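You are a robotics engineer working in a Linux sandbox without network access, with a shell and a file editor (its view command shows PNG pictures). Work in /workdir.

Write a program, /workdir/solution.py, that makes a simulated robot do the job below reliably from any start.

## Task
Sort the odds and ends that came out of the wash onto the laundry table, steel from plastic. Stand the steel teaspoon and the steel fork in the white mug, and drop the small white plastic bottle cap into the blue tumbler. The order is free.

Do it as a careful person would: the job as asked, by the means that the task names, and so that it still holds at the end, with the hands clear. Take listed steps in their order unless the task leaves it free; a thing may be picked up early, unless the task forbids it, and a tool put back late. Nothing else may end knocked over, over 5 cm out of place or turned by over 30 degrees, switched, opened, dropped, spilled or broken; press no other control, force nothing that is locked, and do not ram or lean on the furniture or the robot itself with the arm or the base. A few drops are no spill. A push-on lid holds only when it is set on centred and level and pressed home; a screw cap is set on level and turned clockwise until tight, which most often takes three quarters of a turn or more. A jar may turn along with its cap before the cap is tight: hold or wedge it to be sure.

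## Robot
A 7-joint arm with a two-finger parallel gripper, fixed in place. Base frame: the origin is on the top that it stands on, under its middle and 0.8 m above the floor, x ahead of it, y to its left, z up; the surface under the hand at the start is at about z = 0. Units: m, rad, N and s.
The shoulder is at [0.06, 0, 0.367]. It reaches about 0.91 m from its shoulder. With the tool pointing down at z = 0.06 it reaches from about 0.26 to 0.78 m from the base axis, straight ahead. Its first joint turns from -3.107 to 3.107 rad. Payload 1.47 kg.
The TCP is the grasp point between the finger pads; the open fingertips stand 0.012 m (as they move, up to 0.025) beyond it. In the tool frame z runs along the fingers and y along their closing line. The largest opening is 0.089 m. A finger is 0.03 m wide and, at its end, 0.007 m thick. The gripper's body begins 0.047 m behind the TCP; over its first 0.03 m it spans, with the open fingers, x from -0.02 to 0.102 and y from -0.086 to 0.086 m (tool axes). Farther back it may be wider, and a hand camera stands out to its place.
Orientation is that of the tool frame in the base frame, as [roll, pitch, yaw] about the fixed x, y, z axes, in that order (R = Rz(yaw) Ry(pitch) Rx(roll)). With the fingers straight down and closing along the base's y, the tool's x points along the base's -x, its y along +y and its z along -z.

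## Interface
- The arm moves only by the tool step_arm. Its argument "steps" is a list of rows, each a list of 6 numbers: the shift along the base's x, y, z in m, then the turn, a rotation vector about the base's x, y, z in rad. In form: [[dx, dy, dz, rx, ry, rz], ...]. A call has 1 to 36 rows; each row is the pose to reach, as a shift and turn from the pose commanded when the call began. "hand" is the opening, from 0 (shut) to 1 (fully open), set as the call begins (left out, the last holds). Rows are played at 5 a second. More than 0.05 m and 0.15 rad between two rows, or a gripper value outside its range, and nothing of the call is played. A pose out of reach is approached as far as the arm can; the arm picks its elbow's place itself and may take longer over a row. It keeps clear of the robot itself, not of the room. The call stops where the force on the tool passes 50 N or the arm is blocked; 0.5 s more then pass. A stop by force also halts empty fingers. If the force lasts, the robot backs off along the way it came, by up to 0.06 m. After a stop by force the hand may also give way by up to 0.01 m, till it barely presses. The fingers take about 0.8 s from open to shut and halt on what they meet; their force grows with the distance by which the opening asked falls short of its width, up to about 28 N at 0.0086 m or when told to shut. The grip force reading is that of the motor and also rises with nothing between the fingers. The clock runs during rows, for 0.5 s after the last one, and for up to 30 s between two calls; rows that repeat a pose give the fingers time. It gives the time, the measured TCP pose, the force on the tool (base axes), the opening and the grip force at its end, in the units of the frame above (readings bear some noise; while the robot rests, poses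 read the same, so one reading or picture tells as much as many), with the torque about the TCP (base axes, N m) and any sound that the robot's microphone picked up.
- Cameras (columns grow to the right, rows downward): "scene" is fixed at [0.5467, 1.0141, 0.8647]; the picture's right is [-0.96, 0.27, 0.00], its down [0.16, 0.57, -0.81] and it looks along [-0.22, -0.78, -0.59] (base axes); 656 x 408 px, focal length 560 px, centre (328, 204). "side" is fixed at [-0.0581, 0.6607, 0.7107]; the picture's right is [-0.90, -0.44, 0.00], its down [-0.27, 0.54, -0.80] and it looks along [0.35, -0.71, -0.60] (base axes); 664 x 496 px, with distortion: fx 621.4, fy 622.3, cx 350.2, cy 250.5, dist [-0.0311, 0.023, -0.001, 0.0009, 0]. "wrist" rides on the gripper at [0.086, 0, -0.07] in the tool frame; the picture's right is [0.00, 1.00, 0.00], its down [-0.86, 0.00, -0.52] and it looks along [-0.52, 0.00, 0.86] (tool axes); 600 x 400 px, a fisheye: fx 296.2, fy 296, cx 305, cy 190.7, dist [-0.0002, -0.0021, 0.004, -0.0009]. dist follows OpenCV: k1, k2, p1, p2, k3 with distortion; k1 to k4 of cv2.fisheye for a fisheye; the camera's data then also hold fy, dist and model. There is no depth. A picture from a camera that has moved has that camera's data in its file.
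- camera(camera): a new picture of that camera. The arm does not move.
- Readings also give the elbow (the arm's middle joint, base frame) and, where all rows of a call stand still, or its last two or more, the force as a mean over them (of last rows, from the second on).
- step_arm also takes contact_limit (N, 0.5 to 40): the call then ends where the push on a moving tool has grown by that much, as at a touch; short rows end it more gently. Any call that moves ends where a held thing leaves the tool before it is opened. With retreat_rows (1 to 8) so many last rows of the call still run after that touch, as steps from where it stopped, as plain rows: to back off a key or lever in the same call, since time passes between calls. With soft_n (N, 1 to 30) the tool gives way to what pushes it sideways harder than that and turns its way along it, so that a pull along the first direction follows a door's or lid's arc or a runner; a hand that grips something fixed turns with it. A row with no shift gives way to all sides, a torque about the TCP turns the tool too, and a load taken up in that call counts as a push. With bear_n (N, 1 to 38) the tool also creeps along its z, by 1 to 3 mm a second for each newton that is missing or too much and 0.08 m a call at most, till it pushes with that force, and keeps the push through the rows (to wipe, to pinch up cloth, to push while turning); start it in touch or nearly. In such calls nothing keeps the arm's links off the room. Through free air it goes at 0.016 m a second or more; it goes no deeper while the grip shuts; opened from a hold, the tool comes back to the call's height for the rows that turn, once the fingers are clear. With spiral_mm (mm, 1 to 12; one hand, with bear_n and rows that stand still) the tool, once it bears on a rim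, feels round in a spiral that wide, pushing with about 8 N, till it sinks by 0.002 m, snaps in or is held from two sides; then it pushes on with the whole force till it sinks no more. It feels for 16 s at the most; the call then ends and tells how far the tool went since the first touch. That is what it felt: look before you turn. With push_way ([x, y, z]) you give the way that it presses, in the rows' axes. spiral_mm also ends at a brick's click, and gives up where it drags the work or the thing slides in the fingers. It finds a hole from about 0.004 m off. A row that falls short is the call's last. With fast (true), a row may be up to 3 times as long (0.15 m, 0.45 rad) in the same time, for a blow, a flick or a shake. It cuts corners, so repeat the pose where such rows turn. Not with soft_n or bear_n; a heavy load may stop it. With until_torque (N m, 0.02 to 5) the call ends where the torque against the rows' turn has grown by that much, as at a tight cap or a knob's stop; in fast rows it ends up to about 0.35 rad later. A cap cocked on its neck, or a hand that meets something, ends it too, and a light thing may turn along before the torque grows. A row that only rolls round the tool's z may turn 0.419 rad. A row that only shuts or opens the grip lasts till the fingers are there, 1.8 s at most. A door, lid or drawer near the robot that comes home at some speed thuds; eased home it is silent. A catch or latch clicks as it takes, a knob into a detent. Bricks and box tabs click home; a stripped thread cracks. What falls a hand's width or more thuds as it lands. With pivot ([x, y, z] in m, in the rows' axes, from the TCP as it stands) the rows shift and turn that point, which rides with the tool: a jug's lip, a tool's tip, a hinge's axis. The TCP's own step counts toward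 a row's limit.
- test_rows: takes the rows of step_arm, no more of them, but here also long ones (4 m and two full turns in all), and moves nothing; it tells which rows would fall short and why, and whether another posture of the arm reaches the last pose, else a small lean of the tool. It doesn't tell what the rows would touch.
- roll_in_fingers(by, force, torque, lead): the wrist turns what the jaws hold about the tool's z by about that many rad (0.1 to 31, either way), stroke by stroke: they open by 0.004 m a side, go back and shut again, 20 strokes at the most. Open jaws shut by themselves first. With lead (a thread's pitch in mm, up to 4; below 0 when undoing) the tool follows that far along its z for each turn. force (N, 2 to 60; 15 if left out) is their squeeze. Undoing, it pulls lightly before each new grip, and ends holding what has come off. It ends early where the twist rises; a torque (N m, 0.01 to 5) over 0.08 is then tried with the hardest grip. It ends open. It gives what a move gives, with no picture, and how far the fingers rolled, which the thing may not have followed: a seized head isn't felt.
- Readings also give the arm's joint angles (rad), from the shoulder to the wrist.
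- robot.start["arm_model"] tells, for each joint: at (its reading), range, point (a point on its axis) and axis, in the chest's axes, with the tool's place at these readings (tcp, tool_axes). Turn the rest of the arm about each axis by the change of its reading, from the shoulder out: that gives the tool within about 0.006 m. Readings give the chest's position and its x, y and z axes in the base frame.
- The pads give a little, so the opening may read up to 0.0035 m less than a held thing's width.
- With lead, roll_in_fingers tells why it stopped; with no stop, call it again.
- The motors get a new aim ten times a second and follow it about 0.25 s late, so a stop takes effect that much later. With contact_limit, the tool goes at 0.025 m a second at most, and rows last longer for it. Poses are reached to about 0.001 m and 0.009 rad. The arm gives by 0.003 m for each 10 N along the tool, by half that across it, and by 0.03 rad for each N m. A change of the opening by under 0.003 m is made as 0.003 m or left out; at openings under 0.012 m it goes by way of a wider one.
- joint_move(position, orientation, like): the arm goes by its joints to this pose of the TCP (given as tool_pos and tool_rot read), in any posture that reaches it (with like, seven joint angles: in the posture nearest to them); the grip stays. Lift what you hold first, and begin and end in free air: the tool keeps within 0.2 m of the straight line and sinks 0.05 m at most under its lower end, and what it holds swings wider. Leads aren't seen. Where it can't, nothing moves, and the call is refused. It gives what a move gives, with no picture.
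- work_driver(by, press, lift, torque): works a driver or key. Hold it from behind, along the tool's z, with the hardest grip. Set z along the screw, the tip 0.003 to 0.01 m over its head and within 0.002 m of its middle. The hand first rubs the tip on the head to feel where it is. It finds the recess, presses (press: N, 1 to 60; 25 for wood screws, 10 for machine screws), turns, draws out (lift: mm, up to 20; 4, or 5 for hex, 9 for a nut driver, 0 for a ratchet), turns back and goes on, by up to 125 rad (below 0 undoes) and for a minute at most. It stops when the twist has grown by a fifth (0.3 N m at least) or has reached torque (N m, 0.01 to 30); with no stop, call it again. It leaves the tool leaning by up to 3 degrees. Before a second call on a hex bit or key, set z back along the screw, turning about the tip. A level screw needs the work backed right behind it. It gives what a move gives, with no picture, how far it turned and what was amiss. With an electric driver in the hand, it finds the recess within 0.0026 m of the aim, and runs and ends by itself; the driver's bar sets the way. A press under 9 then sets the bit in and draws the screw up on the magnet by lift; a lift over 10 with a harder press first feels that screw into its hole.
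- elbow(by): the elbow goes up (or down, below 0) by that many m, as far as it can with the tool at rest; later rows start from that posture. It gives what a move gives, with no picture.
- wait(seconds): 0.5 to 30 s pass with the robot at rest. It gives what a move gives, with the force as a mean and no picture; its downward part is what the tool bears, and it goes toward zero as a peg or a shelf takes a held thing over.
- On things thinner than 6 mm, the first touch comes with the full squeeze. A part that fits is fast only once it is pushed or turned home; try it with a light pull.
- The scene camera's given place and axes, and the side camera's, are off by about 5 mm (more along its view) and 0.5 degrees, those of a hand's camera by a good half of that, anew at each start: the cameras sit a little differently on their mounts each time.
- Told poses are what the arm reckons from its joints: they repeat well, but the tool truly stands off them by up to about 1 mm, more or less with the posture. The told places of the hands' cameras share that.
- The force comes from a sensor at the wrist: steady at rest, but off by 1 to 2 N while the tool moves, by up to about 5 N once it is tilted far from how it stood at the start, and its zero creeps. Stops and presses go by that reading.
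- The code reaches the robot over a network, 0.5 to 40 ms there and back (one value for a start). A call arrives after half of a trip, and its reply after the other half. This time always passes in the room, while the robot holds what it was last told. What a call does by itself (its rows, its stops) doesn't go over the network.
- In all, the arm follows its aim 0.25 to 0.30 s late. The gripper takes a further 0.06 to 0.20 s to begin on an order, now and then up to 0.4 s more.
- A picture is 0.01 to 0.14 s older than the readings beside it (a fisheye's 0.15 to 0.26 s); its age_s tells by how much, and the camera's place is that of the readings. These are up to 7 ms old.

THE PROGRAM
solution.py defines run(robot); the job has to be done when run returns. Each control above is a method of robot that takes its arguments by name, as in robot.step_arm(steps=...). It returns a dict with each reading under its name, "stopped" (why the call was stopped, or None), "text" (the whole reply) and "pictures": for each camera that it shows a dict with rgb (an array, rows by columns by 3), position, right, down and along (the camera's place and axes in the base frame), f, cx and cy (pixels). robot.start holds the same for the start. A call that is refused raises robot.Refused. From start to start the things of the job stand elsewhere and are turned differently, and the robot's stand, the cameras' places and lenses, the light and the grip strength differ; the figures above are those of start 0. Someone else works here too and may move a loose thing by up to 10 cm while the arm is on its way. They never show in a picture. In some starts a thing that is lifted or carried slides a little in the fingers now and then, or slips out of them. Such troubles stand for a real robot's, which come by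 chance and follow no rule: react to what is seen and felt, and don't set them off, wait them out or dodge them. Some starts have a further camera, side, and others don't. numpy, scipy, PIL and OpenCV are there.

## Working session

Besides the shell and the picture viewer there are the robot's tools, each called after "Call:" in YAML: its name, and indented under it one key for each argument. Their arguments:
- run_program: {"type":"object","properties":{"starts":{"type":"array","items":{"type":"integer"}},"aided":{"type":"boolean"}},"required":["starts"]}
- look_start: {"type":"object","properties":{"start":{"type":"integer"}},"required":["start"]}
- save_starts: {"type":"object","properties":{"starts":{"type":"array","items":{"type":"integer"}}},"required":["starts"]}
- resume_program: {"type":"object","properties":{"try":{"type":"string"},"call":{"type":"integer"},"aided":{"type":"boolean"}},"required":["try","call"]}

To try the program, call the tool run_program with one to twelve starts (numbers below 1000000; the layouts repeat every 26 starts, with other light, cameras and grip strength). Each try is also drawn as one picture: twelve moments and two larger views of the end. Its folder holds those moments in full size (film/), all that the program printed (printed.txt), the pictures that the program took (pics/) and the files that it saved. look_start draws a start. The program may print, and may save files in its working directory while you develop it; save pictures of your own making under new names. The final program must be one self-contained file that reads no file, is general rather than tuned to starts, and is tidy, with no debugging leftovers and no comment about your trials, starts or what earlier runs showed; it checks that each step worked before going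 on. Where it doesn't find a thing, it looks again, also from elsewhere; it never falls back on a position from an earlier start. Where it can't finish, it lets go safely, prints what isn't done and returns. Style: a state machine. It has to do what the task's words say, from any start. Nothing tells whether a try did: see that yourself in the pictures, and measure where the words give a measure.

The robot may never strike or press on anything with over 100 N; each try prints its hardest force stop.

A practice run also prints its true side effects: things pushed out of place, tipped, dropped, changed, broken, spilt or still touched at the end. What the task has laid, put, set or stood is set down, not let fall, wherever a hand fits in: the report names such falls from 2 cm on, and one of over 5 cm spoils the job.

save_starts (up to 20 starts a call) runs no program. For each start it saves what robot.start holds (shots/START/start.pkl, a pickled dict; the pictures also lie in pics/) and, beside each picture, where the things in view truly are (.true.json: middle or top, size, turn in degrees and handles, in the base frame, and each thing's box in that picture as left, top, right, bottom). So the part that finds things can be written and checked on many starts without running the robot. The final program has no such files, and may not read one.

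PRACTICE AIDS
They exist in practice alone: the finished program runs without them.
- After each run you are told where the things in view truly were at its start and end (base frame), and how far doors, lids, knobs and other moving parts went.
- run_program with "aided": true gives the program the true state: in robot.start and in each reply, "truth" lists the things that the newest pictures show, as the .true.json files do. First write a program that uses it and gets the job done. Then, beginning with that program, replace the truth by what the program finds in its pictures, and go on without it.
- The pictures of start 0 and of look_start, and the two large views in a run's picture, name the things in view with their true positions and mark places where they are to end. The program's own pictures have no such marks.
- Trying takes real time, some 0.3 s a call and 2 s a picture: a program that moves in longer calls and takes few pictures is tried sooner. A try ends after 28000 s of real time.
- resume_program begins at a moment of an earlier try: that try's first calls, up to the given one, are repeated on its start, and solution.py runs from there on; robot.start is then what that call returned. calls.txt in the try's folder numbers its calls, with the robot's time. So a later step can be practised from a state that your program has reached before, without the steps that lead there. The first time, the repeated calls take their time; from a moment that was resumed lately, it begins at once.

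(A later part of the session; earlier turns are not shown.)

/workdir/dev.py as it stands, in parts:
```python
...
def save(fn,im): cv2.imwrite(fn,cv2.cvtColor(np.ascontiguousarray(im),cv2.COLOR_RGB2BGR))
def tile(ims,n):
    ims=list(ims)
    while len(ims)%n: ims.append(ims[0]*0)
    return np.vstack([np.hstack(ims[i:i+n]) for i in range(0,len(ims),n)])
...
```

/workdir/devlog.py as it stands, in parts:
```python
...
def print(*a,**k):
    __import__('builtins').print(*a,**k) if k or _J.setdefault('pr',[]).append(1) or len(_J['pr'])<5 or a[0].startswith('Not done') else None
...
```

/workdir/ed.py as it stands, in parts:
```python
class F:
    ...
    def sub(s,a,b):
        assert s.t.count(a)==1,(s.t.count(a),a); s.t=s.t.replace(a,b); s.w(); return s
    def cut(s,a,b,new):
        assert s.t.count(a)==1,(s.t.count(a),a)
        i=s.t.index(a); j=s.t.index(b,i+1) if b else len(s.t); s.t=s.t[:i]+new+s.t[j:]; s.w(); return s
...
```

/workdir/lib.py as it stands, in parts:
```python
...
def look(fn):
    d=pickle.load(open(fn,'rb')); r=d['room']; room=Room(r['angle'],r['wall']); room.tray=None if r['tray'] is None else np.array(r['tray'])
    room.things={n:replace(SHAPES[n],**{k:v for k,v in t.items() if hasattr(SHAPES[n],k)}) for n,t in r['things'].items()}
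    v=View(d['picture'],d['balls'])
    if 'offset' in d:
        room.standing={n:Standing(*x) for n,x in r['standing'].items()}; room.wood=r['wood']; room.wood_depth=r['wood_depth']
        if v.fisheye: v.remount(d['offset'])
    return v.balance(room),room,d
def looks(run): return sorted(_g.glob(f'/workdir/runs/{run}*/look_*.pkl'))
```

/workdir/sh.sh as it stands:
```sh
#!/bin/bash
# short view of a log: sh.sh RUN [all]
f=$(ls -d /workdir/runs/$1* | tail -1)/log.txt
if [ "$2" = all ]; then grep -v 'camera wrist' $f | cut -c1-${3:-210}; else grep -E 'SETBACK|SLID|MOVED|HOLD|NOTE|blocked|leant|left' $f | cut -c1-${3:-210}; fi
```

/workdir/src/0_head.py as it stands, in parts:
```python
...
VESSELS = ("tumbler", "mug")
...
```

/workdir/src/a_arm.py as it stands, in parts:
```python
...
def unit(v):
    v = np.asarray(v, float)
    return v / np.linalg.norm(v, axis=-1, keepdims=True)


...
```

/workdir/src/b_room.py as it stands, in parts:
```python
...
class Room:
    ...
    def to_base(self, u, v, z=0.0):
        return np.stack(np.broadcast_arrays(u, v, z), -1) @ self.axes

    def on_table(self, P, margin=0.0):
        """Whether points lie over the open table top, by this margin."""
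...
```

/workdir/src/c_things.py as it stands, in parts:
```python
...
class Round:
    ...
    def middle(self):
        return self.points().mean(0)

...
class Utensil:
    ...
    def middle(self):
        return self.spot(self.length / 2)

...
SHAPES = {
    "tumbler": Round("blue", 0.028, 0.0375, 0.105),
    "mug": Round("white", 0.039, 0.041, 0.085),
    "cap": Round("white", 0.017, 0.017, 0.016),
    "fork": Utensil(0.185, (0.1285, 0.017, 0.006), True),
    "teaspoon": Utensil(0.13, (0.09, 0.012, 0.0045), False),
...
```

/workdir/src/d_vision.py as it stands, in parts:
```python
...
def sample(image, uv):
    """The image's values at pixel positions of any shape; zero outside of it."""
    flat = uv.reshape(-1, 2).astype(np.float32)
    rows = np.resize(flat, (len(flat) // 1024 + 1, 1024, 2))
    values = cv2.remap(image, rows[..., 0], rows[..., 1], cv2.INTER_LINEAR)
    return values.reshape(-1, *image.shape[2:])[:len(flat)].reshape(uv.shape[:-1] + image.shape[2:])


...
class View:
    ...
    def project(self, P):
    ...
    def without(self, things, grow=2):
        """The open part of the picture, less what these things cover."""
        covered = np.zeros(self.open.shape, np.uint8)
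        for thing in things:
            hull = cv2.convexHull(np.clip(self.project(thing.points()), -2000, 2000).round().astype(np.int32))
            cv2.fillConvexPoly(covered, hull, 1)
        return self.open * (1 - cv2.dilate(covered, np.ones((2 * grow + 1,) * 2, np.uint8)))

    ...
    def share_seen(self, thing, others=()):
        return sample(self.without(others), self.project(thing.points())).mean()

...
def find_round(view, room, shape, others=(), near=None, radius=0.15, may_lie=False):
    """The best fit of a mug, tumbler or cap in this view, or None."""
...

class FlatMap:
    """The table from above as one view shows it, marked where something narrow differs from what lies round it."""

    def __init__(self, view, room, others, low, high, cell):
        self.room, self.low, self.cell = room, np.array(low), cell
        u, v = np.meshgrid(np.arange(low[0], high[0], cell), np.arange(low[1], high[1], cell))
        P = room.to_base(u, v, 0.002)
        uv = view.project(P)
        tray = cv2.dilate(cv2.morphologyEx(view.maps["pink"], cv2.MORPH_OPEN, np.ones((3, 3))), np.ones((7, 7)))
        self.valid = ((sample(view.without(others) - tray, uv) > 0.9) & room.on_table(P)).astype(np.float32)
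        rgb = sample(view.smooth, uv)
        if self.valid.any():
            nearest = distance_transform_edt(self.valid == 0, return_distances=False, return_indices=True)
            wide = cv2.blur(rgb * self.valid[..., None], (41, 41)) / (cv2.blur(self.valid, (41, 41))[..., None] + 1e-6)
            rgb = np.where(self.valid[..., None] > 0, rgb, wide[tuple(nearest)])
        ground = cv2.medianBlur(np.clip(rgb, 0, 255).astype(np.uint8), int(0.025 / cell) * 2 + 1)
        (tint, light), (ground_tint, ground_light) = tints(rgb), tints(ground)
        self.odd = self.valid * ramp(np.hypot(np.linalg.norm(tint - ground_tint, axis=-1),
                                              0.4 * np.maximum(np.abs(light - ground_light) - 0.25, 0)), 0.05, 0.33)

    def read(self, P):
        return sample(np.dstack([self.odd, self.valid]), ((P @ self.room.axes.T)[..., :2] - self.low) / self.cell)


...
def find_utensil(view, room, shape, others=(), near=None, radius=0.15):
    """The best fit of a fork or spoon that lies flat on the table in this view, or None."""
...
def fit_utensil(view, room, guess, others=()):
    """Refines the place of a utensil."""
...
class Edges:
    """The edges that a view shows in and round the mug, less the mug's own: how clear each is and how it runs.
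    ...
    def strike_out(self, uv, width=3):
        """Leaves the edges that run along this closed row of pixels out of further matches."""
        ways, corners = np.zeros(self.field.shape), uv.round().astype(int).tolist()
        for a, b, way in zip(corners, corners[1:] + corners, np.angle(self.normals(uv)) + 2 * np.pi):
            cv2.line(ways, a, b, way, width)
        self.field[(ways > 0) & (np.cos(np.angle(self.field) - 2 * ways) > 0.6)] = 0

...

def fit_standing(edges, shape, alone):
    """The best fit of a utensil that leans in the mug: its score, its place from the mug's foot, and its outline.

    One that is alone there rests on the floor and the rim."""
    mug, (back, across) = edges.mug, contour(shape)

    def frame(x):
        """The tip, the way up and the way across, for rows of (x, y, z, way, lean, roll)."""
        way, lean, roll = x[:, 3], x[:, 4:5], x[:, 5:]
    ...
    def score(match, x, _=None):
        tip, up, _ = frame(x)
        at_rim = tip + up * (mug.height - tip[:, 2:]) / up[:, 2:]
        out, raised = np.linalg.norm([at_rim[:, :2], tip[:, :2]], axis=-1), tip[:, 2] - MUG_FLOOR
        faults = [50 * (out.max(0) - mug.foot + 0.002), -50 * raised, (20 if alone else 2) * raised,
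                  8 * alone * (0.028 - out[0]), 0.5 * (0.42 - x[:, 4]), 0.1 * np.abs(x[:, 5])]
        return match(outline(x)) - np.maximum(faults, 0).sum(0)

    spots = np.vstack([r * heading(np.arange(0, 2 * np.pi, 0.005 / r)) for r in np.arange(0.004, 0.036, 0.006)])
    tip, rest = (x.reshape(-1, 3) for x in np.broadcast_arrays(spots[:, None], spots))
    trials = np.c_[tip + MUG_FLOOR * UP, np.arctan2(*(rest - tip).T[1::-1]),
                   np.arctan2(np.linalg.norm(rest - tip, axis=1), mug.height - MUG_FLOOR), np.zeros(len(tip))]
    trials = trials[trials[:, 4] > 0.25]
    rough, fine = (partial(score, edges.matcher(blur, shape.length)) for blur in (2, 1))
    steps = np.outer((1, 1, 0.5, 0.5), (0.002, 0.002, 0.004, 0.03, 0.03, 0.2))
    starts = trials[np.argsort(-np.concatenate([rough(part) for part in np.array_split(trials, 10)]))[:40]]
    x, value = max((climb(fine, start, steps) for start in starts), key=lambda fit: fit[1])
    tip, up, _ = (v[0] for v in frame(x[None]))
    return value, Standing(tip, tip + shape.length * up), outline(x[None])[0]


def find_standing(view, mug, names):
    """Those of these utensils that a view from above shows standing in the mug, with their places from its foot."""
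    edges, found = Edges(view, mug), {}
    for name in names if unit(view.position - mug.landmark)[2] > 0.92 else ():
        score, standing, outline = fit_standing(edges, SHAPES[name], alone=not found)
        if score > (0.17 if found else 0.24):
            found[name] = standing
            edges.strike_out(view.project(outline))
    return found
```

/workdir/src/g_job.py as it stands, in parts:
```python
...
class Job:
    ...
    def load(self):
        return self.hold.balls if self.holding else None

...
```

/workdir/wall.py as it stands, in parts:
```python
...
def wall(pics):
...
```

```bash
cd /workdir && grep -H 'standing spoon' runs/039*/log.txt runs/030*/log.txt | sed 's/runs.//; s/.log.txt: *NOTE standing spoon//' | awk '$9>0.02' | cut -c1-120; echo; grep -h 'standing spoon' runs/039*/log.txt | awk '$11<0.02{print $4}' | sort | uniq -c | tr '\n' ' '; echo; cat t20.py t17s.sh; cat t17.py | head -40
```

```text
039_start2002 0.31 lean 28 true lean 32 z 0.061 d=[-0.7374 -2.1259  2.2161]
039_start2004 0.35 lean 31 true lean 29 z 0.062 d=[ 0.2092  0.527  -0.558 ]
039_start2006 0.29 lean 24 true lean 24 z 0.065 d=[-0.7269  1.9803  0.4386]
039_start2007 0.36 lean 31 true lean 31 z 0.061 d=[-0.8185 -0.8408  0.782 ]
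039_start2007 0.38 lean 28 true lean 31 z 0.061 d=[-0.3476  0.6652  2.26  ]
039_start2007 0.35 lean 30 true lean 31 z 0.061 d=[-0.8019 -0.5426  7.0177]
039_start2009 0.30 lean 30 true lean 30 z 0.061 d=[-0.467   0.8744  1.4061]
039_start2010 0.15 lean 24 true lean 10 z 0.068 d=[ 0.948   7.8566 -2.6438]
039_start2010 0.17 lean 27 true lean 10 z 0.068 d=[12.41   -9.0613 -4.1125]
039_start2012 0.15 lean 35 true lean 12 z 0.068 d=[18.9299  0.268  -8.8572]
039_start2012 0.30 lean 14 true lean 12 z 0.068 d=[-2.3966 -0.8205  1.2014]
030_start21 0.34 lean 27 true lean 27 z 0.063 d=[-0.8716 -0.5771  0.8198]
030_start24 0.24 lean 34 true lean 33 z 0.06 d=[ 0.3036 -0.5244 -0.0016]
030_start25 0.10 lean 25 true lean 10 z 0.068 d=[-9.0497 22.3356 -3.1138]
030_start25 0.35 lean 22 true lean 10 z 0.068 d=[17.8154 12.4257 -1.9129]

      1 0.07       1 0.09       2 0.10       6 0.11       4 0.12       3 0.13       2 0.14       2 0.15       1 0.18 
# crops of mug looks: t20.py RUN:n,n ...  (n = look numbers; 'v' = all verify/aim looks of the spoon)
from lib import *
import sys,glob
ims=[]
for a in sys.argv[1:]:
    run,ns=a.split(':'); fns=looks(run)
    if ns[0]=='v':
        fns=[f for f in fns if (lambda d:d['state'] in('verify','aim') and d['name']==('teaspoon' if ns[1]=='t' else 'fork'))(pickle.load(open(f,'rb')))][int(ns[2]):][:5]
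    else: fns=[f for f in fns if int(f[-7:-4]) in map(int,ns.split(','))]
    for fn in fns:
        v,room,d=look(fn); tr=d['truth']['mug']; c=np.array(tr['centre'])-0.0147*heading(np.radians(tr['yaw']))
        ves=replace(SHAPES['mug'],at=tuple(c[:2])); fit=find_round(v,room,SHAPES['mug'],room.in_mug if 'mug' in room.things else (),ves.at,0.02); f2=find_round(v,room,SHAPES['mug'],(),ves.at,0.02)
        im=(255*(v.rgb/255.)**0.65).astype(np.uint8); c=v.project(ves.landmark).round().astype(int)
        im=cv2.resize(cv2.copyMakeBorder(im,100,100,100,100,0)[c[1]:c[1]+200,c[0]:c[0]+200],(300,300),interpolation=cv2.INTER_CUBIC)
        cv2.putText(im,f"{run[9:]}/{fn[-7:-4]} {d['state']} {fit.score if fit else 0:.2f} {f2.score if f2 else 0:.2f}",(3,14),0,0.45,(255,255,0),1); ims.append(im)
save('pics/a.png',tile(ims,5))
OMP_NUM_THREADS=1 python t17.py 025_start1{4,5,6,7,8,9} 021_start1 026_start2{0,1,2,3,4,5} 018_start{0,1} 019_start{2,3,4,5,6,7} 020_start{8,9,10,11,12,13,31} > t17.txt
python - <<'P'
import re
neg={'f':[],'t':[]}; pos={'f':[],'t':[]}
for l in open('/workdir/t17.txt'):
    head,*parts=l.strip().split('|')
    for p in parts:
        w=p.split(); sc=float(w[1])
        if w[2]=='(no)': neg[w[0]].append(sc)
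        else:
            d=int(w[3][2:]); pos[w[0]].append(sc if d<10 else -1)
            if d>=10: print('BAD',head,p)
for k in 'ft': print(k,'neg',sorted(neg[k])[::-1][:12],'\n  pos',sorted(x for x in pos[k] if x>0))
P
# all mug verifications by edges.  t17.py RUN...
from lib import *
import sys,time,os
from multiprocessing import Pool
def crop(v,ves,ss=(),t=''):
    im=(255*(v.rgb/255.)**0.65).astype(np.uint8); c=v.project(ves.landmark).round().astype(int)
    im=cv2.resize(cv2.copyMakeBorder(im,100,100,100,100,0)[c[1]:c[1]+200,c[0]:c[0]+200],(300,300),interpolation=cv2.INTER_CUBIC)
    for s,col in zip(ss,((255,0,0),(0,255,0))):
        for p in (s-c+100.5)*1.5-0.5: cv2.circle(im,tuple(p.round().astype(int)),0,col,-1)
    cv2.putText(im,t,(3,14),0,0.45,(255,255,0),1); return im
def one(run):
    done=set(); R=[]
    for fn in looks(run):
        d=pickle.load(open(fn,'rb'))
        if d['name'] not in('fork','teaspoon') or d['state'] not in('aim','verify') or 'mug' not in d['room']['things']: continue
        inside=tuple(n for n in('fork','teaspoon') if n in d['truth'] and d['truth'][n]['centre'][2]>0.04)
        if inside in done or (not inside and d['state']=='aim' and '025' not in run): continue
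        v,room,d=look(fn); ves=room.things['mug']; t0=time.time()
        if np.degrees(np.arccos(unit(v.position-ves.landmark)[2]))>23: continue
        done.add(inside); ed=Edges(v,ves); out=f'{fn[14:-4].replace("start","").replace("look_","")} {"+".join(x[0] for x in inside):3s}'; ss=[]
        for n in ('fork','teaspoon'):
            sc,s,P=fit_standing(ed,SHAPES[n],n=='fork' or 'fork' not in inside); s=Standing(s.foot+ves.grip_spot,s.top+ves.grip_spot); ss.append(P); tr=d['truth'].get(n)
            P=v.project(P); ss[-1]=P
            if n in inside: ed.strike_out(P)
            out+=f' | {n[0]} {sc:.2f}'+(f" {np.degrees(np.arccos(unit(s.top-s.foot)[2])):.0f}/{abs(90-tr['tilt'])} d={np.linalg.norm((s.top+s.foot)/2-tr['centre'])*1000:.0f}" if n in inside else ' (no)')
        R.append((out,crop(v,ves,ss,out.split()[0]),len(inside)))
    return R
if __name__=='__main__':
    with Pool(2) as p: R=[x for r in p.map(one,sys.argv[1:]) for x in r]
    for o,_,_ in R: print(o)
    save('pics/a.png',tile([im for _,im,k in R if k==int(os.environ.get("K",2))][:15],5))
```

```bash
cd /workdir && OMP_NUM_THREADS=1 python t20.py 039_start2010:vt1 039_start2012:vt-3 030_start25:vt1 039_start2006:vt1 039_start2004:vt-1 && ./sh.sh 039_start2010 all | tail -32 | cut -c1-180
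```

```text
Traceback (most recent call last):
  File "/workdir/t20.py", line 8, in <module>
    fns=[f for f in fns if (lambda d:d['state'] in('verify','aim') and d['name']==('teaspoon' if ns[1]=='t' else 'fork'))(pickle.load(open(f,'rb')))][int(ns[2]):][:5]
                                                                                                                                                      ~~~^^^^^^^
ValueError: invalid literal for int() with base 10: '-'
```

View /workdir/pics/a.png

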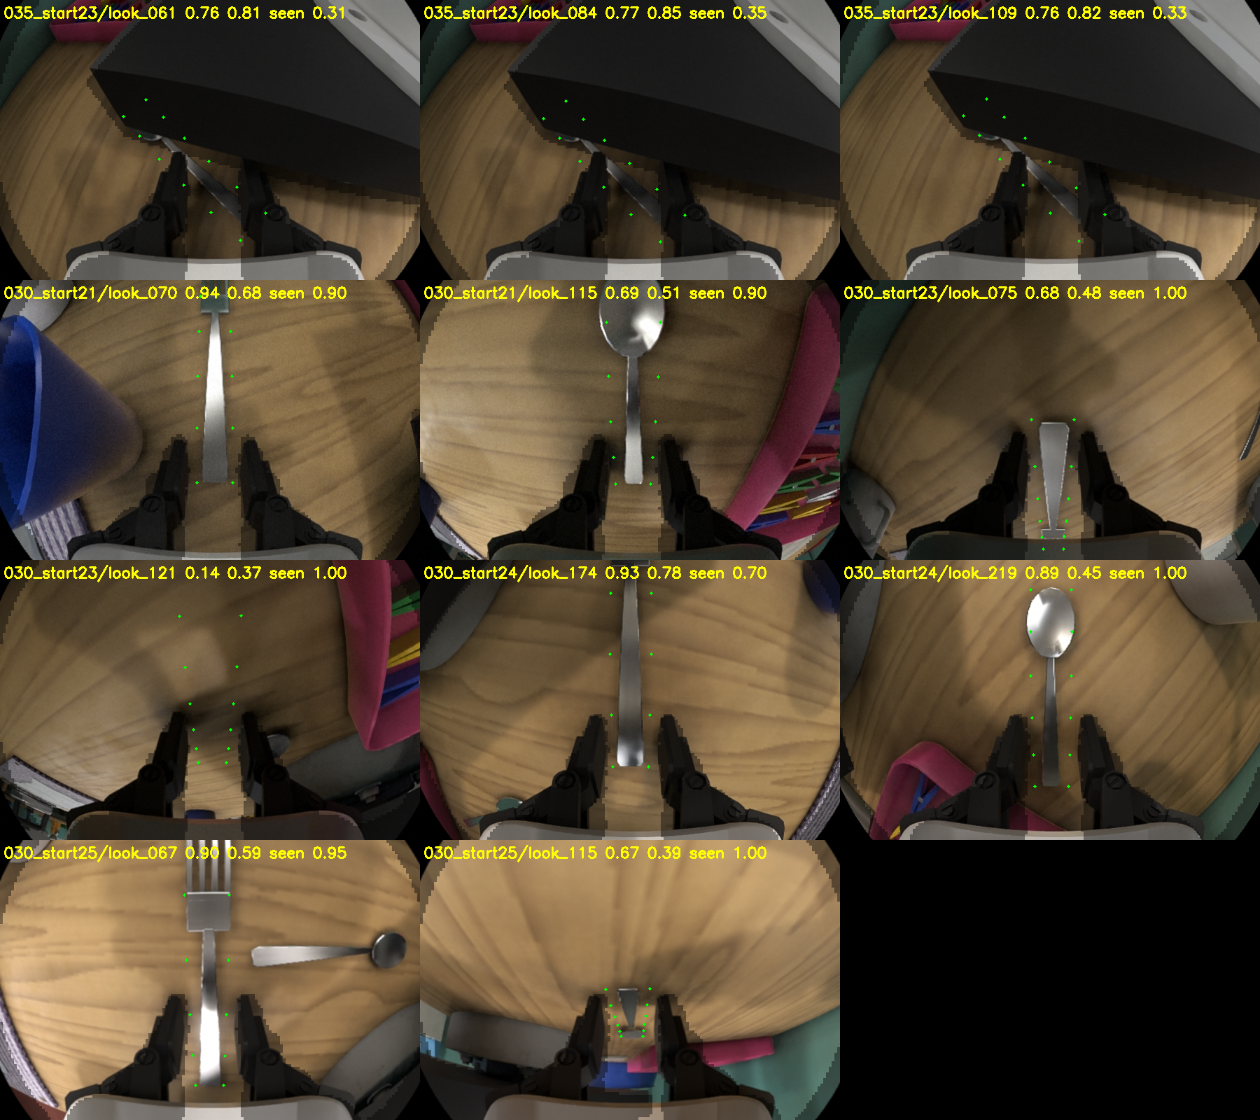

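```bash
cd /workdir && sed -i 's/int(ns\[2\])/int(ns[2:])/' t20.py && OMP_NUM_THREADS=1 python t20.py 039_start2010:vt1 039_start2012:vt-2 030_start25:vt1 039_start2006:vt-1 039_start2004:vt-1 039_start2009:vt-1 039_start2002:vt-1 && ./sh.sh 039_start2010 all | tail -28 | cut -c1-180
```

```text
  119 joint_move  cl= t=179.7 p=[0.5003 0.0121 0.2546] f=[ 0.5  0.4 -1. ] m=[-0.11 -0.02 -0.07] w=0.0099 g=27.9 dq=0.04   off=[-1.8 -2.2  1.2]
  120 joint_move  cl= t=180.5 p=[0.515  0.0564 0.2342] f=[ 0.7  0.6 -1.1] m=[-0.1  -0.05 -0.11] w=0.0099 g=27.8 dq=0.02   off=[-1.2 -2.   0.9]
  122 camera scene cl= t=181.5 p=[0.5146 0.0559 0.2344] f=[ 0.8  0.5 -1. ] m=[-0.1  -0.04 -0.11] w=0.0099 g=27.3    off=[-1.1 -1.9  1.5]
  126 camera side cl= t=183.6 p=[0.5147 0.0559 0.2344] f=[ 0.8  0.5 -1. ] m=[-0.09 -0.04 -0.12] w=0.0099 g=28.3    off=[-1.1 -2.   1.5]
STATE deliver teaspoon [354s]
  127 step_arm  cl=3.5 t=188.6 p=[0.5148 0.0558 0.1347] f=[ 0.8  0.4 -1. ] m=[-0.1  -0.03 -0.11] w=0.0099 g=27.6    off=[-1.8 -2.   1.3]
  128 step_arm  cl=2.5 t=192.0 p=[0.5144 0.0563 0.1175] f=[ 0.7  0.5 -0.4] m=[-0.1  -0.03 -0.1 ] w=0.0099 g=27.7  TOUCH  off=[-1.  -1.4  1.2]
  130 camera scene cl= t=193.0 p=[0.5144 0.0563 0.1175] f=[ 0.8  0.5 -0.6] m=[-0.1  -0.05 -0.1 ] w=0.0099 g=28.2    off=[-1.  -1.4  1.2]
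  134 camera side cl= t=195.2 p=[0.5144 0.0563 0.1175] f=[ 0.8  0.5 -0.6] m=[-0.1  -0.04 -0.1 ] w=0.0099 g=28.0    off=[-1.  -1.4  1.2]
  135 step_arm 0.3707865168539326 cl= t=196.4 p=[0.5144 0.0563 0.1174] f=[ 0.8  0.3 -0.8] m=[-0.09 -0.03 -0.11] w=0.0327 g=0.0    off=[-1.1 -1.4  1.2]
  137 step_arm  cl= t=200.2 p=[0.5141 0.0561 0.2338] f=[ 0.7  0.5 -0.8] m=[-0.09 -0.04 -0.1 ] w=0.0327 g=0.1   
STATE verify teaspoon [381s]
  138 joint_move  cl= t=201.9 p=[0.4239 0.0435 0.1641] f=[ 0.4  0.5 -0.5] m=[-0.1   0.06 -0.02] w=0.0327 g=0.0 dq=0.09  
  139 joint_move  cl= t=203.4 p=[0.4722 0.0352 0.2355] f=[-0.1  0.5 -0.7] m=[-0.08 -0.04 -0.02] w=0.0327 g=0.3 dq=0.01  
   OBS *mug 0.97 e=3 d=1.8 ears1 | tumb 1.00 e=3 d=1.4 1.3s [ 2.1 -4.7 -0.2 -2.1  1.7  3.6] wall 0.450 -44.7 tray 0.011 0.195
   NOTE standing fork 0.52 lean 37 true lean 39 z 0.077 d=[ 0.2358 -0.2561  2.709 ]
   NOTE standing spoon 0.15 lean 24 true lean 10 z 0.068 d=[ 0.948   7.8566 -2.6438]
  142 joint_move  cl= t=208.8 p=[0.5045 0.0384 0.2052] f=[-0.1  0.6 -0.1] m=[-0.08 -0.01  0.  ] w=0.0327 g=0.1 dq=0.19  
  143 joint_move  cl= t=210.5 p=[0.5324 0.0437 0.1965] f=[ 0.2  0.8 -0.4] m=[-0.12  0.05  0.02] w=0.0327 g=0.0 dq=0.02  
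  144 joint_move  cl= t=212.2 p=[0.5566 0.0916 0.2331] f=[ 0.1  0.7 -0.6] m=[-0.11  0.04  0.03] w=0.0327 g=0.1 dq=0.01  
   OBS *mug 0.97 e=3 d=1.7 ears1 | tumb 1.00 e=3 d=1.3 1.2s [ 2.1 -4.7 -0.2 -2.   1.7  3.6] wall 0.450 -44.5 tray 0.010 0.195
   NOTE standing fork 0.45 lean 38 true lean 39 z 0.077 d=[-0.207   0.1564  1.7664]
   NOTE standing spoon 0.17 lean 27 true lean 10 z 0.068 d=[12.41   -9.0613 -4.1125]
STATE choose teaspoon [404s]
STATE review teaspoon [404s]
  147 joint_move  cl= t=217.8 p=[0.3517 0.0918 0.323 ] f=[-0.1  0.7 -0.4] m=[-0.1   0.01  0.03] w=0.0327 g=0.1 dq=0.03  
   OBS *mug 0.97 e=3 d=1.4 ears1 | *tumb 1.00 e=3 d=1.4 0.2s [ 2.1 -4.7 -0.2 -2.1  1.7  3.7] wall 0.450 -44.7 tray 0.011 0.195
   OBS *mug 0.97 e=3 d=1.2 ears1 | *tumb 1.00 e=3 d=1.4 3.0s [ 2.1 -4.7 -0.2 -2.1  1.7  3.7] wall 0.450 -44.7 tray 0.011 0.195
```

View /workdir/pics/a.png

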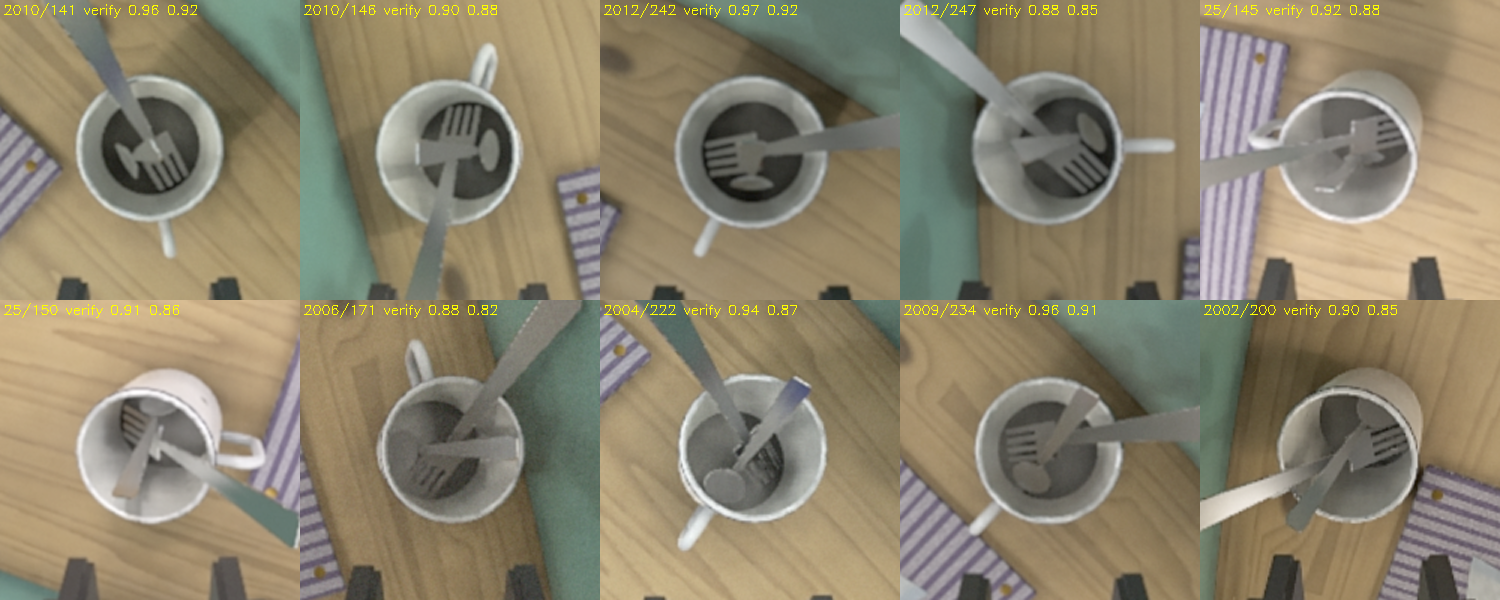

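```bash
cd /workdir && cat > t38.py <<'E'
# spoon beside the fork: scores with variants
from lib import *
import sys,time,os,inspect,lib
from multiprocessing import Pool
src=open('src/d_vision.py').read(); a=src.index('def fit_standing'); b=src.index('def find_standing'); base=src[a:b]
VAR={'old':base,
 'l.15':base.replace('0.5 * (0.42 - x[:, 4])','0.5 * ((0.42 if alone else 0.15) - x[:, 4])').replace('trials[:, 4] > 0.25','trials[:, 4] > 0.12'),
 'soft':base.replace('0.5 * (0.42 - x[:, 4])','(0.5 if alone else 0.15) * (0.42 - x[:, 4])').replace('trials[:, 4] > 0.25','trials[:, 4] > 0.12')}
F={}
for k,s in VAR.items():
    g=dict(vars(lib)); exec(s,g); F[k]=g['fit_standing']
def one(fn):
    d=pickle.load(open(fn,'rb'))
    if d['name']!='teaspoon' or d['state'] not in('aim','verify') or 'mug' not in d['room']['things'] or d['camera']!='wrist': return
    inside=tuple(n for n in('fork','teaspoon') if n in d['truth'] and d['truth'][n]['centre'][2]>0.04)
    if 'fork' not in inside or d['spine'] is not None: return
    v,room,d=look(fn); ves=room.things['mug']
    if unit(v.position-ves.landmark)[2]<0.92: return
    fit=find_round(v,room,SHAPES['mug'],(),ves.at,0.01)
    if fit is None or fit.score<0.6: return
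    ed=Edges(v,ves); sc,s,P=fit_standing(ed,SHAPES['fork'],True); ed.strike_out(v.project(P)); out=[]
    for k,f in F.items():
        sc,s,P=f(ed,SHAPES['teaspoon'],False); tr=d['truth']['teaspoon']
        out.append((sc,np.linalg.norm((s.top+s.foot)/2+ves.grip_spot-tr['centre'])*1000))
    return fn[14:-4],'teaspoon' in inside,90-tr['tilt'],out
if __name__=='__main__':
    fns=[f for r in ('025','026','030','039') for f in looks(r)]
    with Pool(2) as p: R=[r for r in p.map(one,fns,8) if r]
    for i,k in enumerate(F):
        print(k,'neg',np.sort([r[3][i][0] for r in R if not r[1]])[::-1][:14].round(2),sum(not r[1] for r in R))
    for r in sorted((r for r in R if r[1]),key=lambda r:r[3][0][0]): print(r[0],r[2],' '.join(f'{s:.2f}/{d:.0f}' for s,d in r[3]))
E
time OMP_NUM_THREADS=1 python t38.py
```

```text
old neg [0.18 0.16 0.15 0.15 0.15 0.14 0.14 0.14 0.13 0.13 0.13 0.13 0.13 0.13] 72
l.15 neg [0.24 0.23 0.22 0.21 0.21 0.21 0.19 0.19 0.18 0.18 0.17 0.17 0.17 0.17] 72
soft neg [0.22 0.2  0.19 0.18 0.18 0.18 0.17 0.16 0.16 0.16 0.15 0.15 0.15 0.14] 72
030_start25/look_145 10 0.10/10 0.16/8 0.13/8
039_start2010/look_141 10 0.15/8 0.30/9 0.22/9
039_start2012/look_242 12 0.16/21 0.26/13 0.18/1
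039_start2010/look_146 10 0.17/16 0.30/2 0.27/2
026_start24/look_121 37 0.18/7 0.20/33 0.18/7
026_start24/look_290 37 0.20/9 0.27/23 0.22/23
026_start21/look_469 28 0.21/1 0.21/1 0.21/1
026_start24/look_310 37 0.21/4 0.22/12 0.21/4
026_start24/look_284 37 0.22/4 0.22/4 0.22/4
026_start24/look_322 37 0.22/8 0.22/8 0.22/8
026_start22/look_187 33 0.23/2 0.23/2 0.23/2
026_start24/look_127 37 0.23/5 0.37/21 0.36/20
026_start22/look_133 33 0.24/2 0.24/2 0.24/2
026_start22/look_123 33 0.24/6 0.24/6 0.24/6
026_start22/look_232 33 0.24/2 0.24/2 0.24/2
026_start22/look_337 33 0.25/1 0.25/1 0.25/1
026_start22/look_343 33 0.25/2 0.25/2 0.25/2
026_start22/look_177 33 0.25/1 0.25/1 0.25/1
026_start22/look_291 33 0.25/2 0.25/2 0.25/2
026_start24/look_316 37 0.25/8 0.25/8 0.25/8
030_start24/look_247 33 0.26/1 0.26/1 0.26/1
026_start21/look_253 28 0.26/2 0.27/21 0.26/2
039_start2012/look_247 12 0.28/3 0.40/3 0.37/3
026_start21/look_120 28 0.29/5 0.29/5 0.29/5
039_start2006/look_171 24 0.29/3 0.31/3 0.30/3
026_start24/look_258 37 0.30/15 0.41/13 0.39/14
026_start24/look_266 37 0.30/7 0.40/11 0.37/11
026_start25/look_221 31 0.30/2 0.30/2 0.30/2
026_start21/look_128 28 0.30/1 0.30/1 0.30/1
039_start2009/look_234 30 0.30/2 0.30/2 0.30/2
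026_start21/look_449 28 0.31/1 0.31/1 0.31/1
026_start24/look_182 37 0.31/8 0.43/10 0.40/10
039_start2002/look_200 32 0.31/3 0.31/3 0.31/3
026_start25/look_250 31 0.31/1 0.31/1 0.31/1
026_start24/look_190 37 0.32/5 0.42/15 0.39/15
025_start16/look_119 30 0.32/1 0.32/1 0.32/1
026_start20/look_151 33 0.33/1 0.33/1 0.33/1
026_start21/look_166 28 0.34/3 0.34/3 0.34/3
026_start25/look_330 31 0.34/3 0.34/3 0.34/3
026_start21/look_233 28 0.34/1 0.34/1 0.34/1
026_start25/look_339 31 0.34/1 0.34/1 0.34/1
025_start19/look_133 -37 0.34/3 0.34/3 0.34/3
026_start21/look_347 28 0.34/1 0.34/1 0.34/1
030_start21/look_142 27 0.34/1 0.34/1 0.34/1
025_start14/look_163 31 0.34/2 0.34/2 0.34/2
025_start14/look_121 31 0.34/3 0.34/3 0.34/3
039_start2004/look_222 29 0.35/1 0.35/1 0.35/1
030_start25/look_150 10 0.35/22 0.38/21 0.37/21
039_start2007/look_254 31 0.36/7 0.36/7 0.36/7
026_start21/look_296 28 0.36/1 0.36/1 0.36/1
039_start2007/look_237 31 0.36/1 0.36/1 0.36/1
025_start14/look_249 31 0.37/2 0.37/2 0.37/2
025_start14/look_252 31 0.37/1 0.37/1 0.37/1
025_start14/look_166 31 0.37/1 0.37/1 0.37/1
026_start21/look_221 28 0.37/3 0.37/3 0.37/3
026_start21/look_400 28 0.38/1 0.38/1 0.38/1
025_start14/look_350 31 0.38/2 0.38/2 0.38/2
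039_start2007/look_246 31 0.38/2 0.38/2 0.38/2
025_start17/look_188 32 0.38/1 0.39/15 0.38/1
025_start14/look_207 31 0.38/1 0.38/1 0.38/1
025_start14/look_455 31 0.38/6 0.38/6 0.38/6
025_start14/look_518 31 0.38/2 0.38/2 0.38/2
026_start25/look_260 31 0.39/1 0.40/33 0.39/1
025_start17/look_312 32 0.40/1 0.40/1 0.40/1
025_start14/look_398 31 0.40/2 0.40/2 0.40/2
025_start17/look_249 32 0.40/1 0.42/16 0.40/1
025_start14/look_293 31 0.41/2 0.41/2 0.41/2
025_start14/look_480 31 0.41/5 0.41/5 0.41/5
025_start14/look_525 31 0.41/10 0.41/10 0.41/10
025_start18/look_192 33 0.42/1 0.42/1 0.42/1
025_start14/look_477 31 0.43/7 0.43/7 0.43/7
025_start18/look_254 33 0.44/1 0.44/1 0.44/1
025_start15/look_432 32 0.48/6 0.48/6 0.48/6
real	2m46.350s
user	5m3.413s
sys	0m19.052s
```

```bash
cd /workdir && cat > t39.py <<'E'
# flat maps round the true place: t39.py RUN name n,n,n
from lib import *
import sys
run,name,ns=sys.argv[1:4]; ims=[]
for fn in looks(run):
    if int(fn[-7:-4]) not in map(int,ns.split(',')): continue
    v,room,d=look(fn); tr=d['truth'][name]; g=replace(SHAPES[name],at=tuple(tr['centre'][:2]),yaw=np.radians(tr['yaw']))
    others=[t for n,t in room.things.items() if n in VESSELS]+room.in_mug
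    m=(g.middle@room.axes.T)[:2]; fl=FlatMap(v,room,others,m-0.12,m+0.12,0.001); fit=fit_utensil(v,room,g,others); f2=find_utensil(v,room,SHAPES[name],others)
    u,w=np.meshgrid(np.arange(240)*0.001+fl.low[0],np.arange(240)*0.001+fl.low[1]); rgb=sample(v.smooth,v.project(room.to_base(u,w,0.002))).astype(np.uint8)
    odd=np.dstack([fl.odd*255,fl.odd*255,np.maximum(fl.odd*255,(1-fl.valid)*120)])[:240,:240].astype(np.uint8)
    im=cv2.resize(np.vstack([rgb,odd]),None,fx=1.2,fy=1.2); cv2.putText(im,f"{fn[-7:-4]} {fit.score:.2f} any {f2.score:.2f} d={np.linalg.norm(f2.middle-g.middle)*1000:.0f}",(3,14),0,0.5,(255,255,0),1); ims.append(im)
save('pics/a.png',tile(ims,5))
E
OMP_NUM_THREADS=1 python t39.py 039_start2008 teaspoon 358,361,374,385,400
```

```text
(no output)
```

View /workdir/pics/a.png

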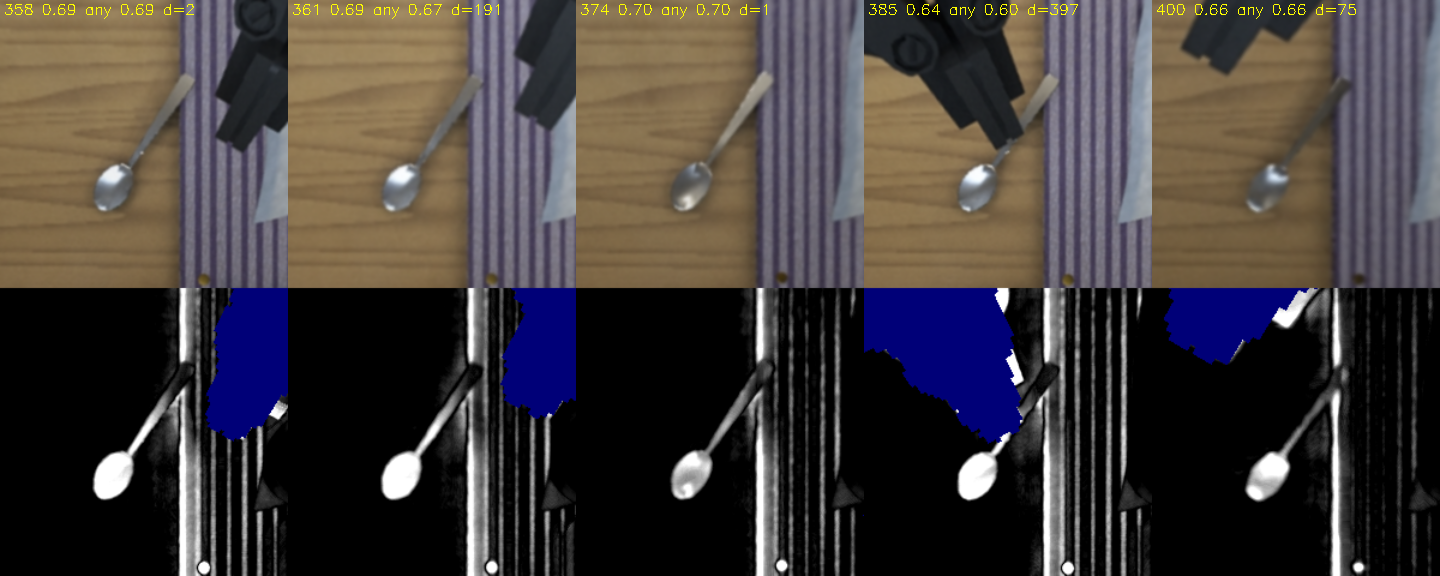

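```bash
cd /workdir && cat ed.py && python - <<'E'
from ed import F
f=F('d_vision.py')
f.cut('''class FlatMap:''','''        (tint, light), (ground_tint''','''def filled(rgb, known):
    """The picture with its unknown parts painted in the colour of what lies round them."""
    if not known.any():
        return rgb
    nearest = distance_transform_edt(known == 0, return_distances=False, return_indices=True)
    wide = cv2.blur(rgb * known[..., None], (41, 41)) / (cv2.blur(known, (41, 41))[..., None] + 1e-6)
    return np.where(known[..., None] > 0, rgb, wide[tuple(nearest)])


def bare_ground(rgb, valid, wood, cell):
    """A map of the table with all narrow things taken away. Cloth keeps its stripes, which run toward the wall."""
    cloth = valid * (wood < 0.5)
    for operation, size in ((cv2.MORPH_CLOSE, 0.007), (cv2.MORPH_OPEN, 0.02)):
        cloth = cv2.morphologyEx(cloth, operation, np.ones((int(size / cell) * 2 + 1,) * 2))
    ground = cv2.medianBlur(filled(rgb, valid * (1 - cloth)).clip(0, 255).astype(np.uint8), int(0.025 / cell) * 2 + 1)
    rows, columns = np.nonzero(cloth)
    along = (rows + np.arange(-5, 6)[:, None] * int(0.016 / cell)).clip(0, len(rgb) - 1)
    ground[rows, columns] = np.median(filled(rgb, valid)[along, columns], 0)
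    return ground


class FlatMap:
    """The table from above as one view shows it, marked where something narrow differs from what lies round it."""

    def __init__(self, view, room, others, low, high, cell):
        self.room, self.low, self.cell = room, np.array(low), cell
        u, v = np.meshgrid(np.arange(low[0], high[0], cell), np.arange(low[1], high[1], cell))
        P = room.to_base(u, v, 0.002)
        uv = view.project(P)
        tray = cv2.dilate(cv2.morphologyEx(view.maps["pink"], cv2.MORPH_OPEN, np.ones((3, 3))), np.ones((7, 7)))
        self.valid = ((sample(view.without(others) - tray, uv) > 0.9) & room.on_table(P)).astype(np.float32)
        rgb = sample(view.smooth, uv)
        ground = bare_ground(rgb, self.valid, sample(view.maps["wood"], uv), cell)
''')
f.sub('0.5 * (0.42 - x[:, 4])','(0.5 if alone else 0.15) * (0.42 - x[:, 4])')
f.sub('trials[:, 4] > 0.25','trials[:, 4] > 0.12')
f.sub('(0.17 if found else 0.24)','(0.2 if found else 0.24)')
E
git diff 2>/dev/null | head -0; diff old/src_039/d_vision.py src/d_vision.py | head -70; OMP_NUM_THREADS=1 python t39.py 039_start2008 teaspoon 358,361,374,385,400
```

```text
class F:
    def __init__(s,p): s.p='/workdir/src/'+p; s.t=open(s.p).read()
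    def sub(s,a,b):
        assert s.t.count(a)==1,(s.t.count(a),a); s.t=s.t.replace(a,b); s.w(); return s
    def cut(s,a,b,new):
        assert s.t.count(a)==1,(s.t.count(a),a)
        i=s.t.index(a); j=s.t.index(b,i+1) if b else len(s.t); s.t=s.t[:i]+new+s.t[j:]; s.w(); return s
    def w(s): open(s.p,'w').write(s.t)
263a264,284
> def filled(rgb, known):
>     """The picture with its unknown parts painted in the colour of what lies round them."""
>     if not known.any():
>         return rgb
>     nearest = distance_transform_edt(known == 0, return_distances=False, return_indices=True)
>     wide = cv2.blur(rgb * known[..., None], (41, 41)) / (cv2.blur(known, (41, 41))[..., None] + 1e-6)
>     return np.where(known[..., None] > 0, rgb, wide[tuple(nearest)])
> 
> 
> def bare_ground(rgb, valid, wood, cell):
>     """A map of the table with all narrow things taken away. Cloth keeps its stripes, which run toward the wall."""
>     cloth = valid * (wood < 0.5)
>     for operation, size in ((cv2.MORPH_CLOSE, 0.007), (cv2.MORPH_OPEN, 0.02)):
>         cloth = cv2.morphologyEx(cloth, operation, np.ones((int(size / cell) * 2 + 1,) * 2))
>     ground = cv2.medianBlur(filled(rgb, valid * (1 - cloth)).clip(0, 255).astype(np.uint8), int(0.025 / cell) * 2 + 1)
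>     rows, columns = np.nonzero(cloth)
>     along = (rows + np.arange(-5, 6)[:, None] * int(0.016 / cell)).clip(0, len(rgb) - 1)
>     ground[rows, columns] = np.median(filled(rgb, valid)[along, columns], 0)
>     return ground
> 
> 
275,279c296
<         if self.valid.any():
<             nearest = distance_transform_edt(self.valid == 0, return_distances=False, return_indices=True)
<             wide = cv2.blur(rgb * self.valid[..., None], (41, 41)) / (cv2.blur(self.valid, (41, 41))[..., None] + 1e-6)
<             rgb = np.where(self.valid[..., None] > 0, rgb, wide[tuple(nearest)])
<         ground = cv2.medianBlur(np.clip(rgb, 0, 255).astype(np.uint8), int(0.025 / cell) * 2 + 1)
---
>         ground = bare_ground(rgb, self.valid, sample(view.maps["wood"], uv), cell)
471c488
<                   8 * alone * (0.028 - out[0]), 0.5 * (0.42 - x[:, 4]), 0.1 * np.abs(x[:, 5])]
---
>                   8 * alone * (0.028 - out[0]), (0.5 if alone else 0.15) * (0.42 - x[:, 4]), 0.1 * np.abs(x[:, 5])]
478c495
<     trials = trials[trials[:, 4] > 0.25]
---
>     trials = trials[trials[:, 4] > 0.12]
492c509
<         if score > (0.17 if found else 0.24):
---
>         if score > (0.2 if found else 0.24):
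```

View /workdir/pics/a.png

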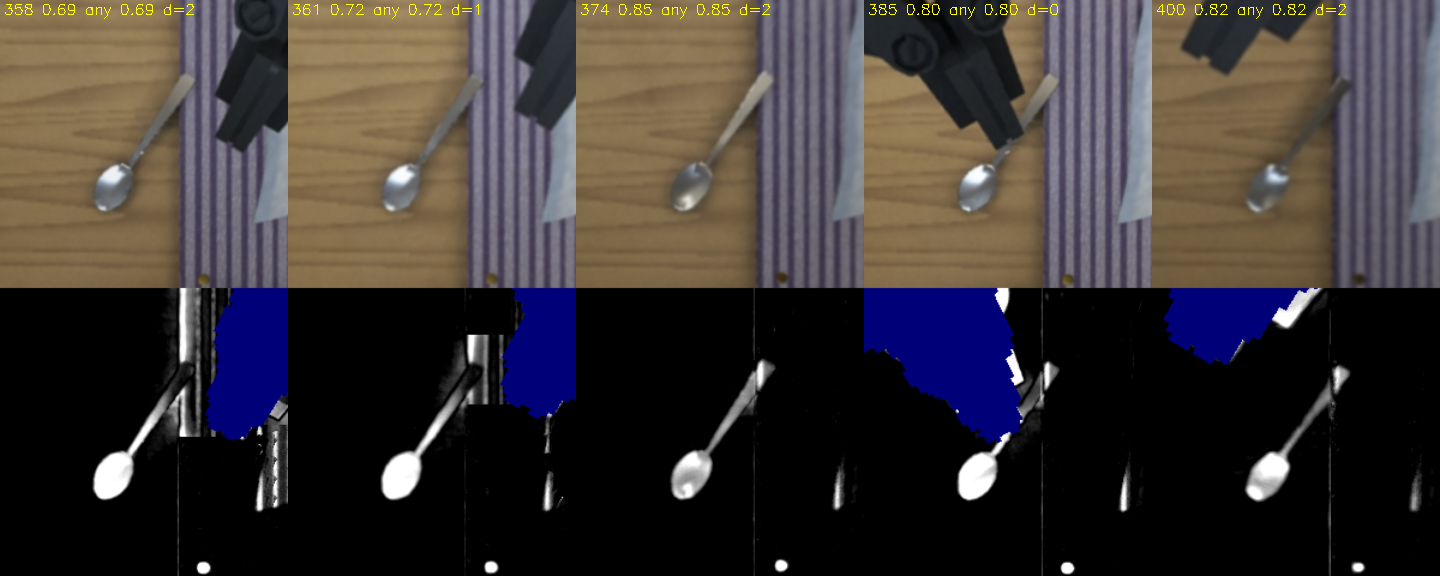

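```bash
cd /workdir && python - <<'E'
from ed import F
f=F('d_vision.py')
f.cut('''def filled(''','''class FlatMap:''','''def bare_ground(rgb, valid, wood, cell):
    """A map of the table with all narrow things taken away. Cloth keeps its stripes, which run toward the wall."""
    def block(length, width):
        return np.ones((int(length / cell) | 1, int(width / cell) | 1))

    cloth = cv2.morphologyEx(valid * (wood < 0.5), cv2.MORPH_CLOSE, block(0.014, 0.014)) * valid
    cloth *= cv2.dilate(cv2.morphologyEx(cloth, cv2.MORPH_OPEN, block(0.04, 0.04)), block(0.3, 0))
    plain, ground = valid - cloth, rgb
    if plain.any():
        nearest = distance_transform_edt(plain == 0, return_distances=False, return_indices=True)
        wide = cv2.blur(rgb * plain[..., None], (41, 41)) / (cv2.blur(plain, (41, 41))[..., None] + 1e-6)
        ground = np.where(plain[..., None] > 0, rgb, wide[tuple(nearest)])
    ground = cv2.medianBlur(ground.clip(0, 255).astype(np.uint8), int(0.05 / cell) | 1)
    rows, columns = np.nonzero(cloth)
    along = np.arange(-5, 6)[:, None] * int(0.016 / cell) + rows
    there = (along >= 0) & (along < len(rgb)) & (valid[along % len(rgb), columns] > 0)
    samples = np.sort(np.where(there[..., None], rgb[along % len(rgb), columns], np.inf), 0)
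    ground[rows, columns] = samples[there.sum(0) // 2, np.arange(len(rows))]
    return ground


''')
E
OMP_NUM_THREADS=1 python t39.py 039_start2008 teaspoon 358,361,374,385,400
cat > t40.py <<'E'
# utensil scores old against new on stored looks: true fit and best false one
from lib import *
import sys,time,lib
from multiprocessing import Pool
g=dict(vars(lib)); exec(open('old/src_039/d_vision.py').read(),g)
def one(fn):
    v,room,d=look(fn); R=[]
    if d['spine'] is not None: return R
    T={n:replace(SHAPES[n],at=tuple(t['centre'][:2]),yaw=np.radians(t['yaw'])) for n,t in d['truth'].items() if n in('fork','teaspoon') and t['centre'][2]<0.02}
    for n,t in T.items():
        others=[x for k,x in room.things.items() if k not in T]+room.in_mug+[x for k,x in T.items() if k!=n]
        row=[]
        for G in (g,vars(lib)):
            t0=time.time(); false=G['find_utensil'](v,room,SHAPES[n],others+[t]); dt=time.time()-t0
            row+=[G['fit_utensil'](v,room,t,others).score if v.share_seen(t,others)>0.9 else np.nan,false.score if false else 0,dt]
        R.append((fn[14:-4],n,v.fisheye,row))
    return R
if __name__=='__main__':
    fns=[f for r in sys.argv[2:] for f in looks(r)][::int(sys.argv[1])]
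    with Pool(2) as p: R=[x for r in p.map(one,fns,4) for x in r]
    for fish in (True,False):
        A=np.array([r[3] for r in R if r[2]==fish]); print('wrist' if fish else 'fixed',len(A),'time',A[:,[2,5]].mean(0))
        for k,o in (('old',0),('new',3)): print(k,'true',np.nanpercentile(A[:,o],(1,3,10,25,50)),'false',np.percentile(A[:,o+1],(50,90,97,99,100)))
    for r in R:
        if r[3][3]<r[3][0]-0.04 or r[3][4]>0.72: print(r[0],r[1],r[2],np.array(r[3]))
E
time OMP_NUM_THREADS=1 python t40.py 4 039 030
```

```text
wrist 127 time [1.268 1.272]
old true [0.653 0.663 0.763 0.879 0.906] false [0.659 0.727 0.756 0.77  0.843]
new true [0.653 0.68  0.827 0.88  0.906] false [0.576 0.663 0.693 0.787 0.843]
fixed 1 time [1.133 1.083]
old true [0.469 0.469 0.469 0.469 0.469] false [0.719 0.719 0.719 0.719 0.719]
new true [0.514 0.514 0.514 0.514 0.514] false [0.543 0.543 0.543 0.543 0.543]
039_start2006/look_055 teaspoon True [  nan 0.843 0.982   nan 0.843 1.061]
030_start21/look_115 teaspoon True [  nan 0.743 1.235   nan 0.816 1.15 ]
real	2m56.083s
user	4m51.514s
sys	0m11.922s
```

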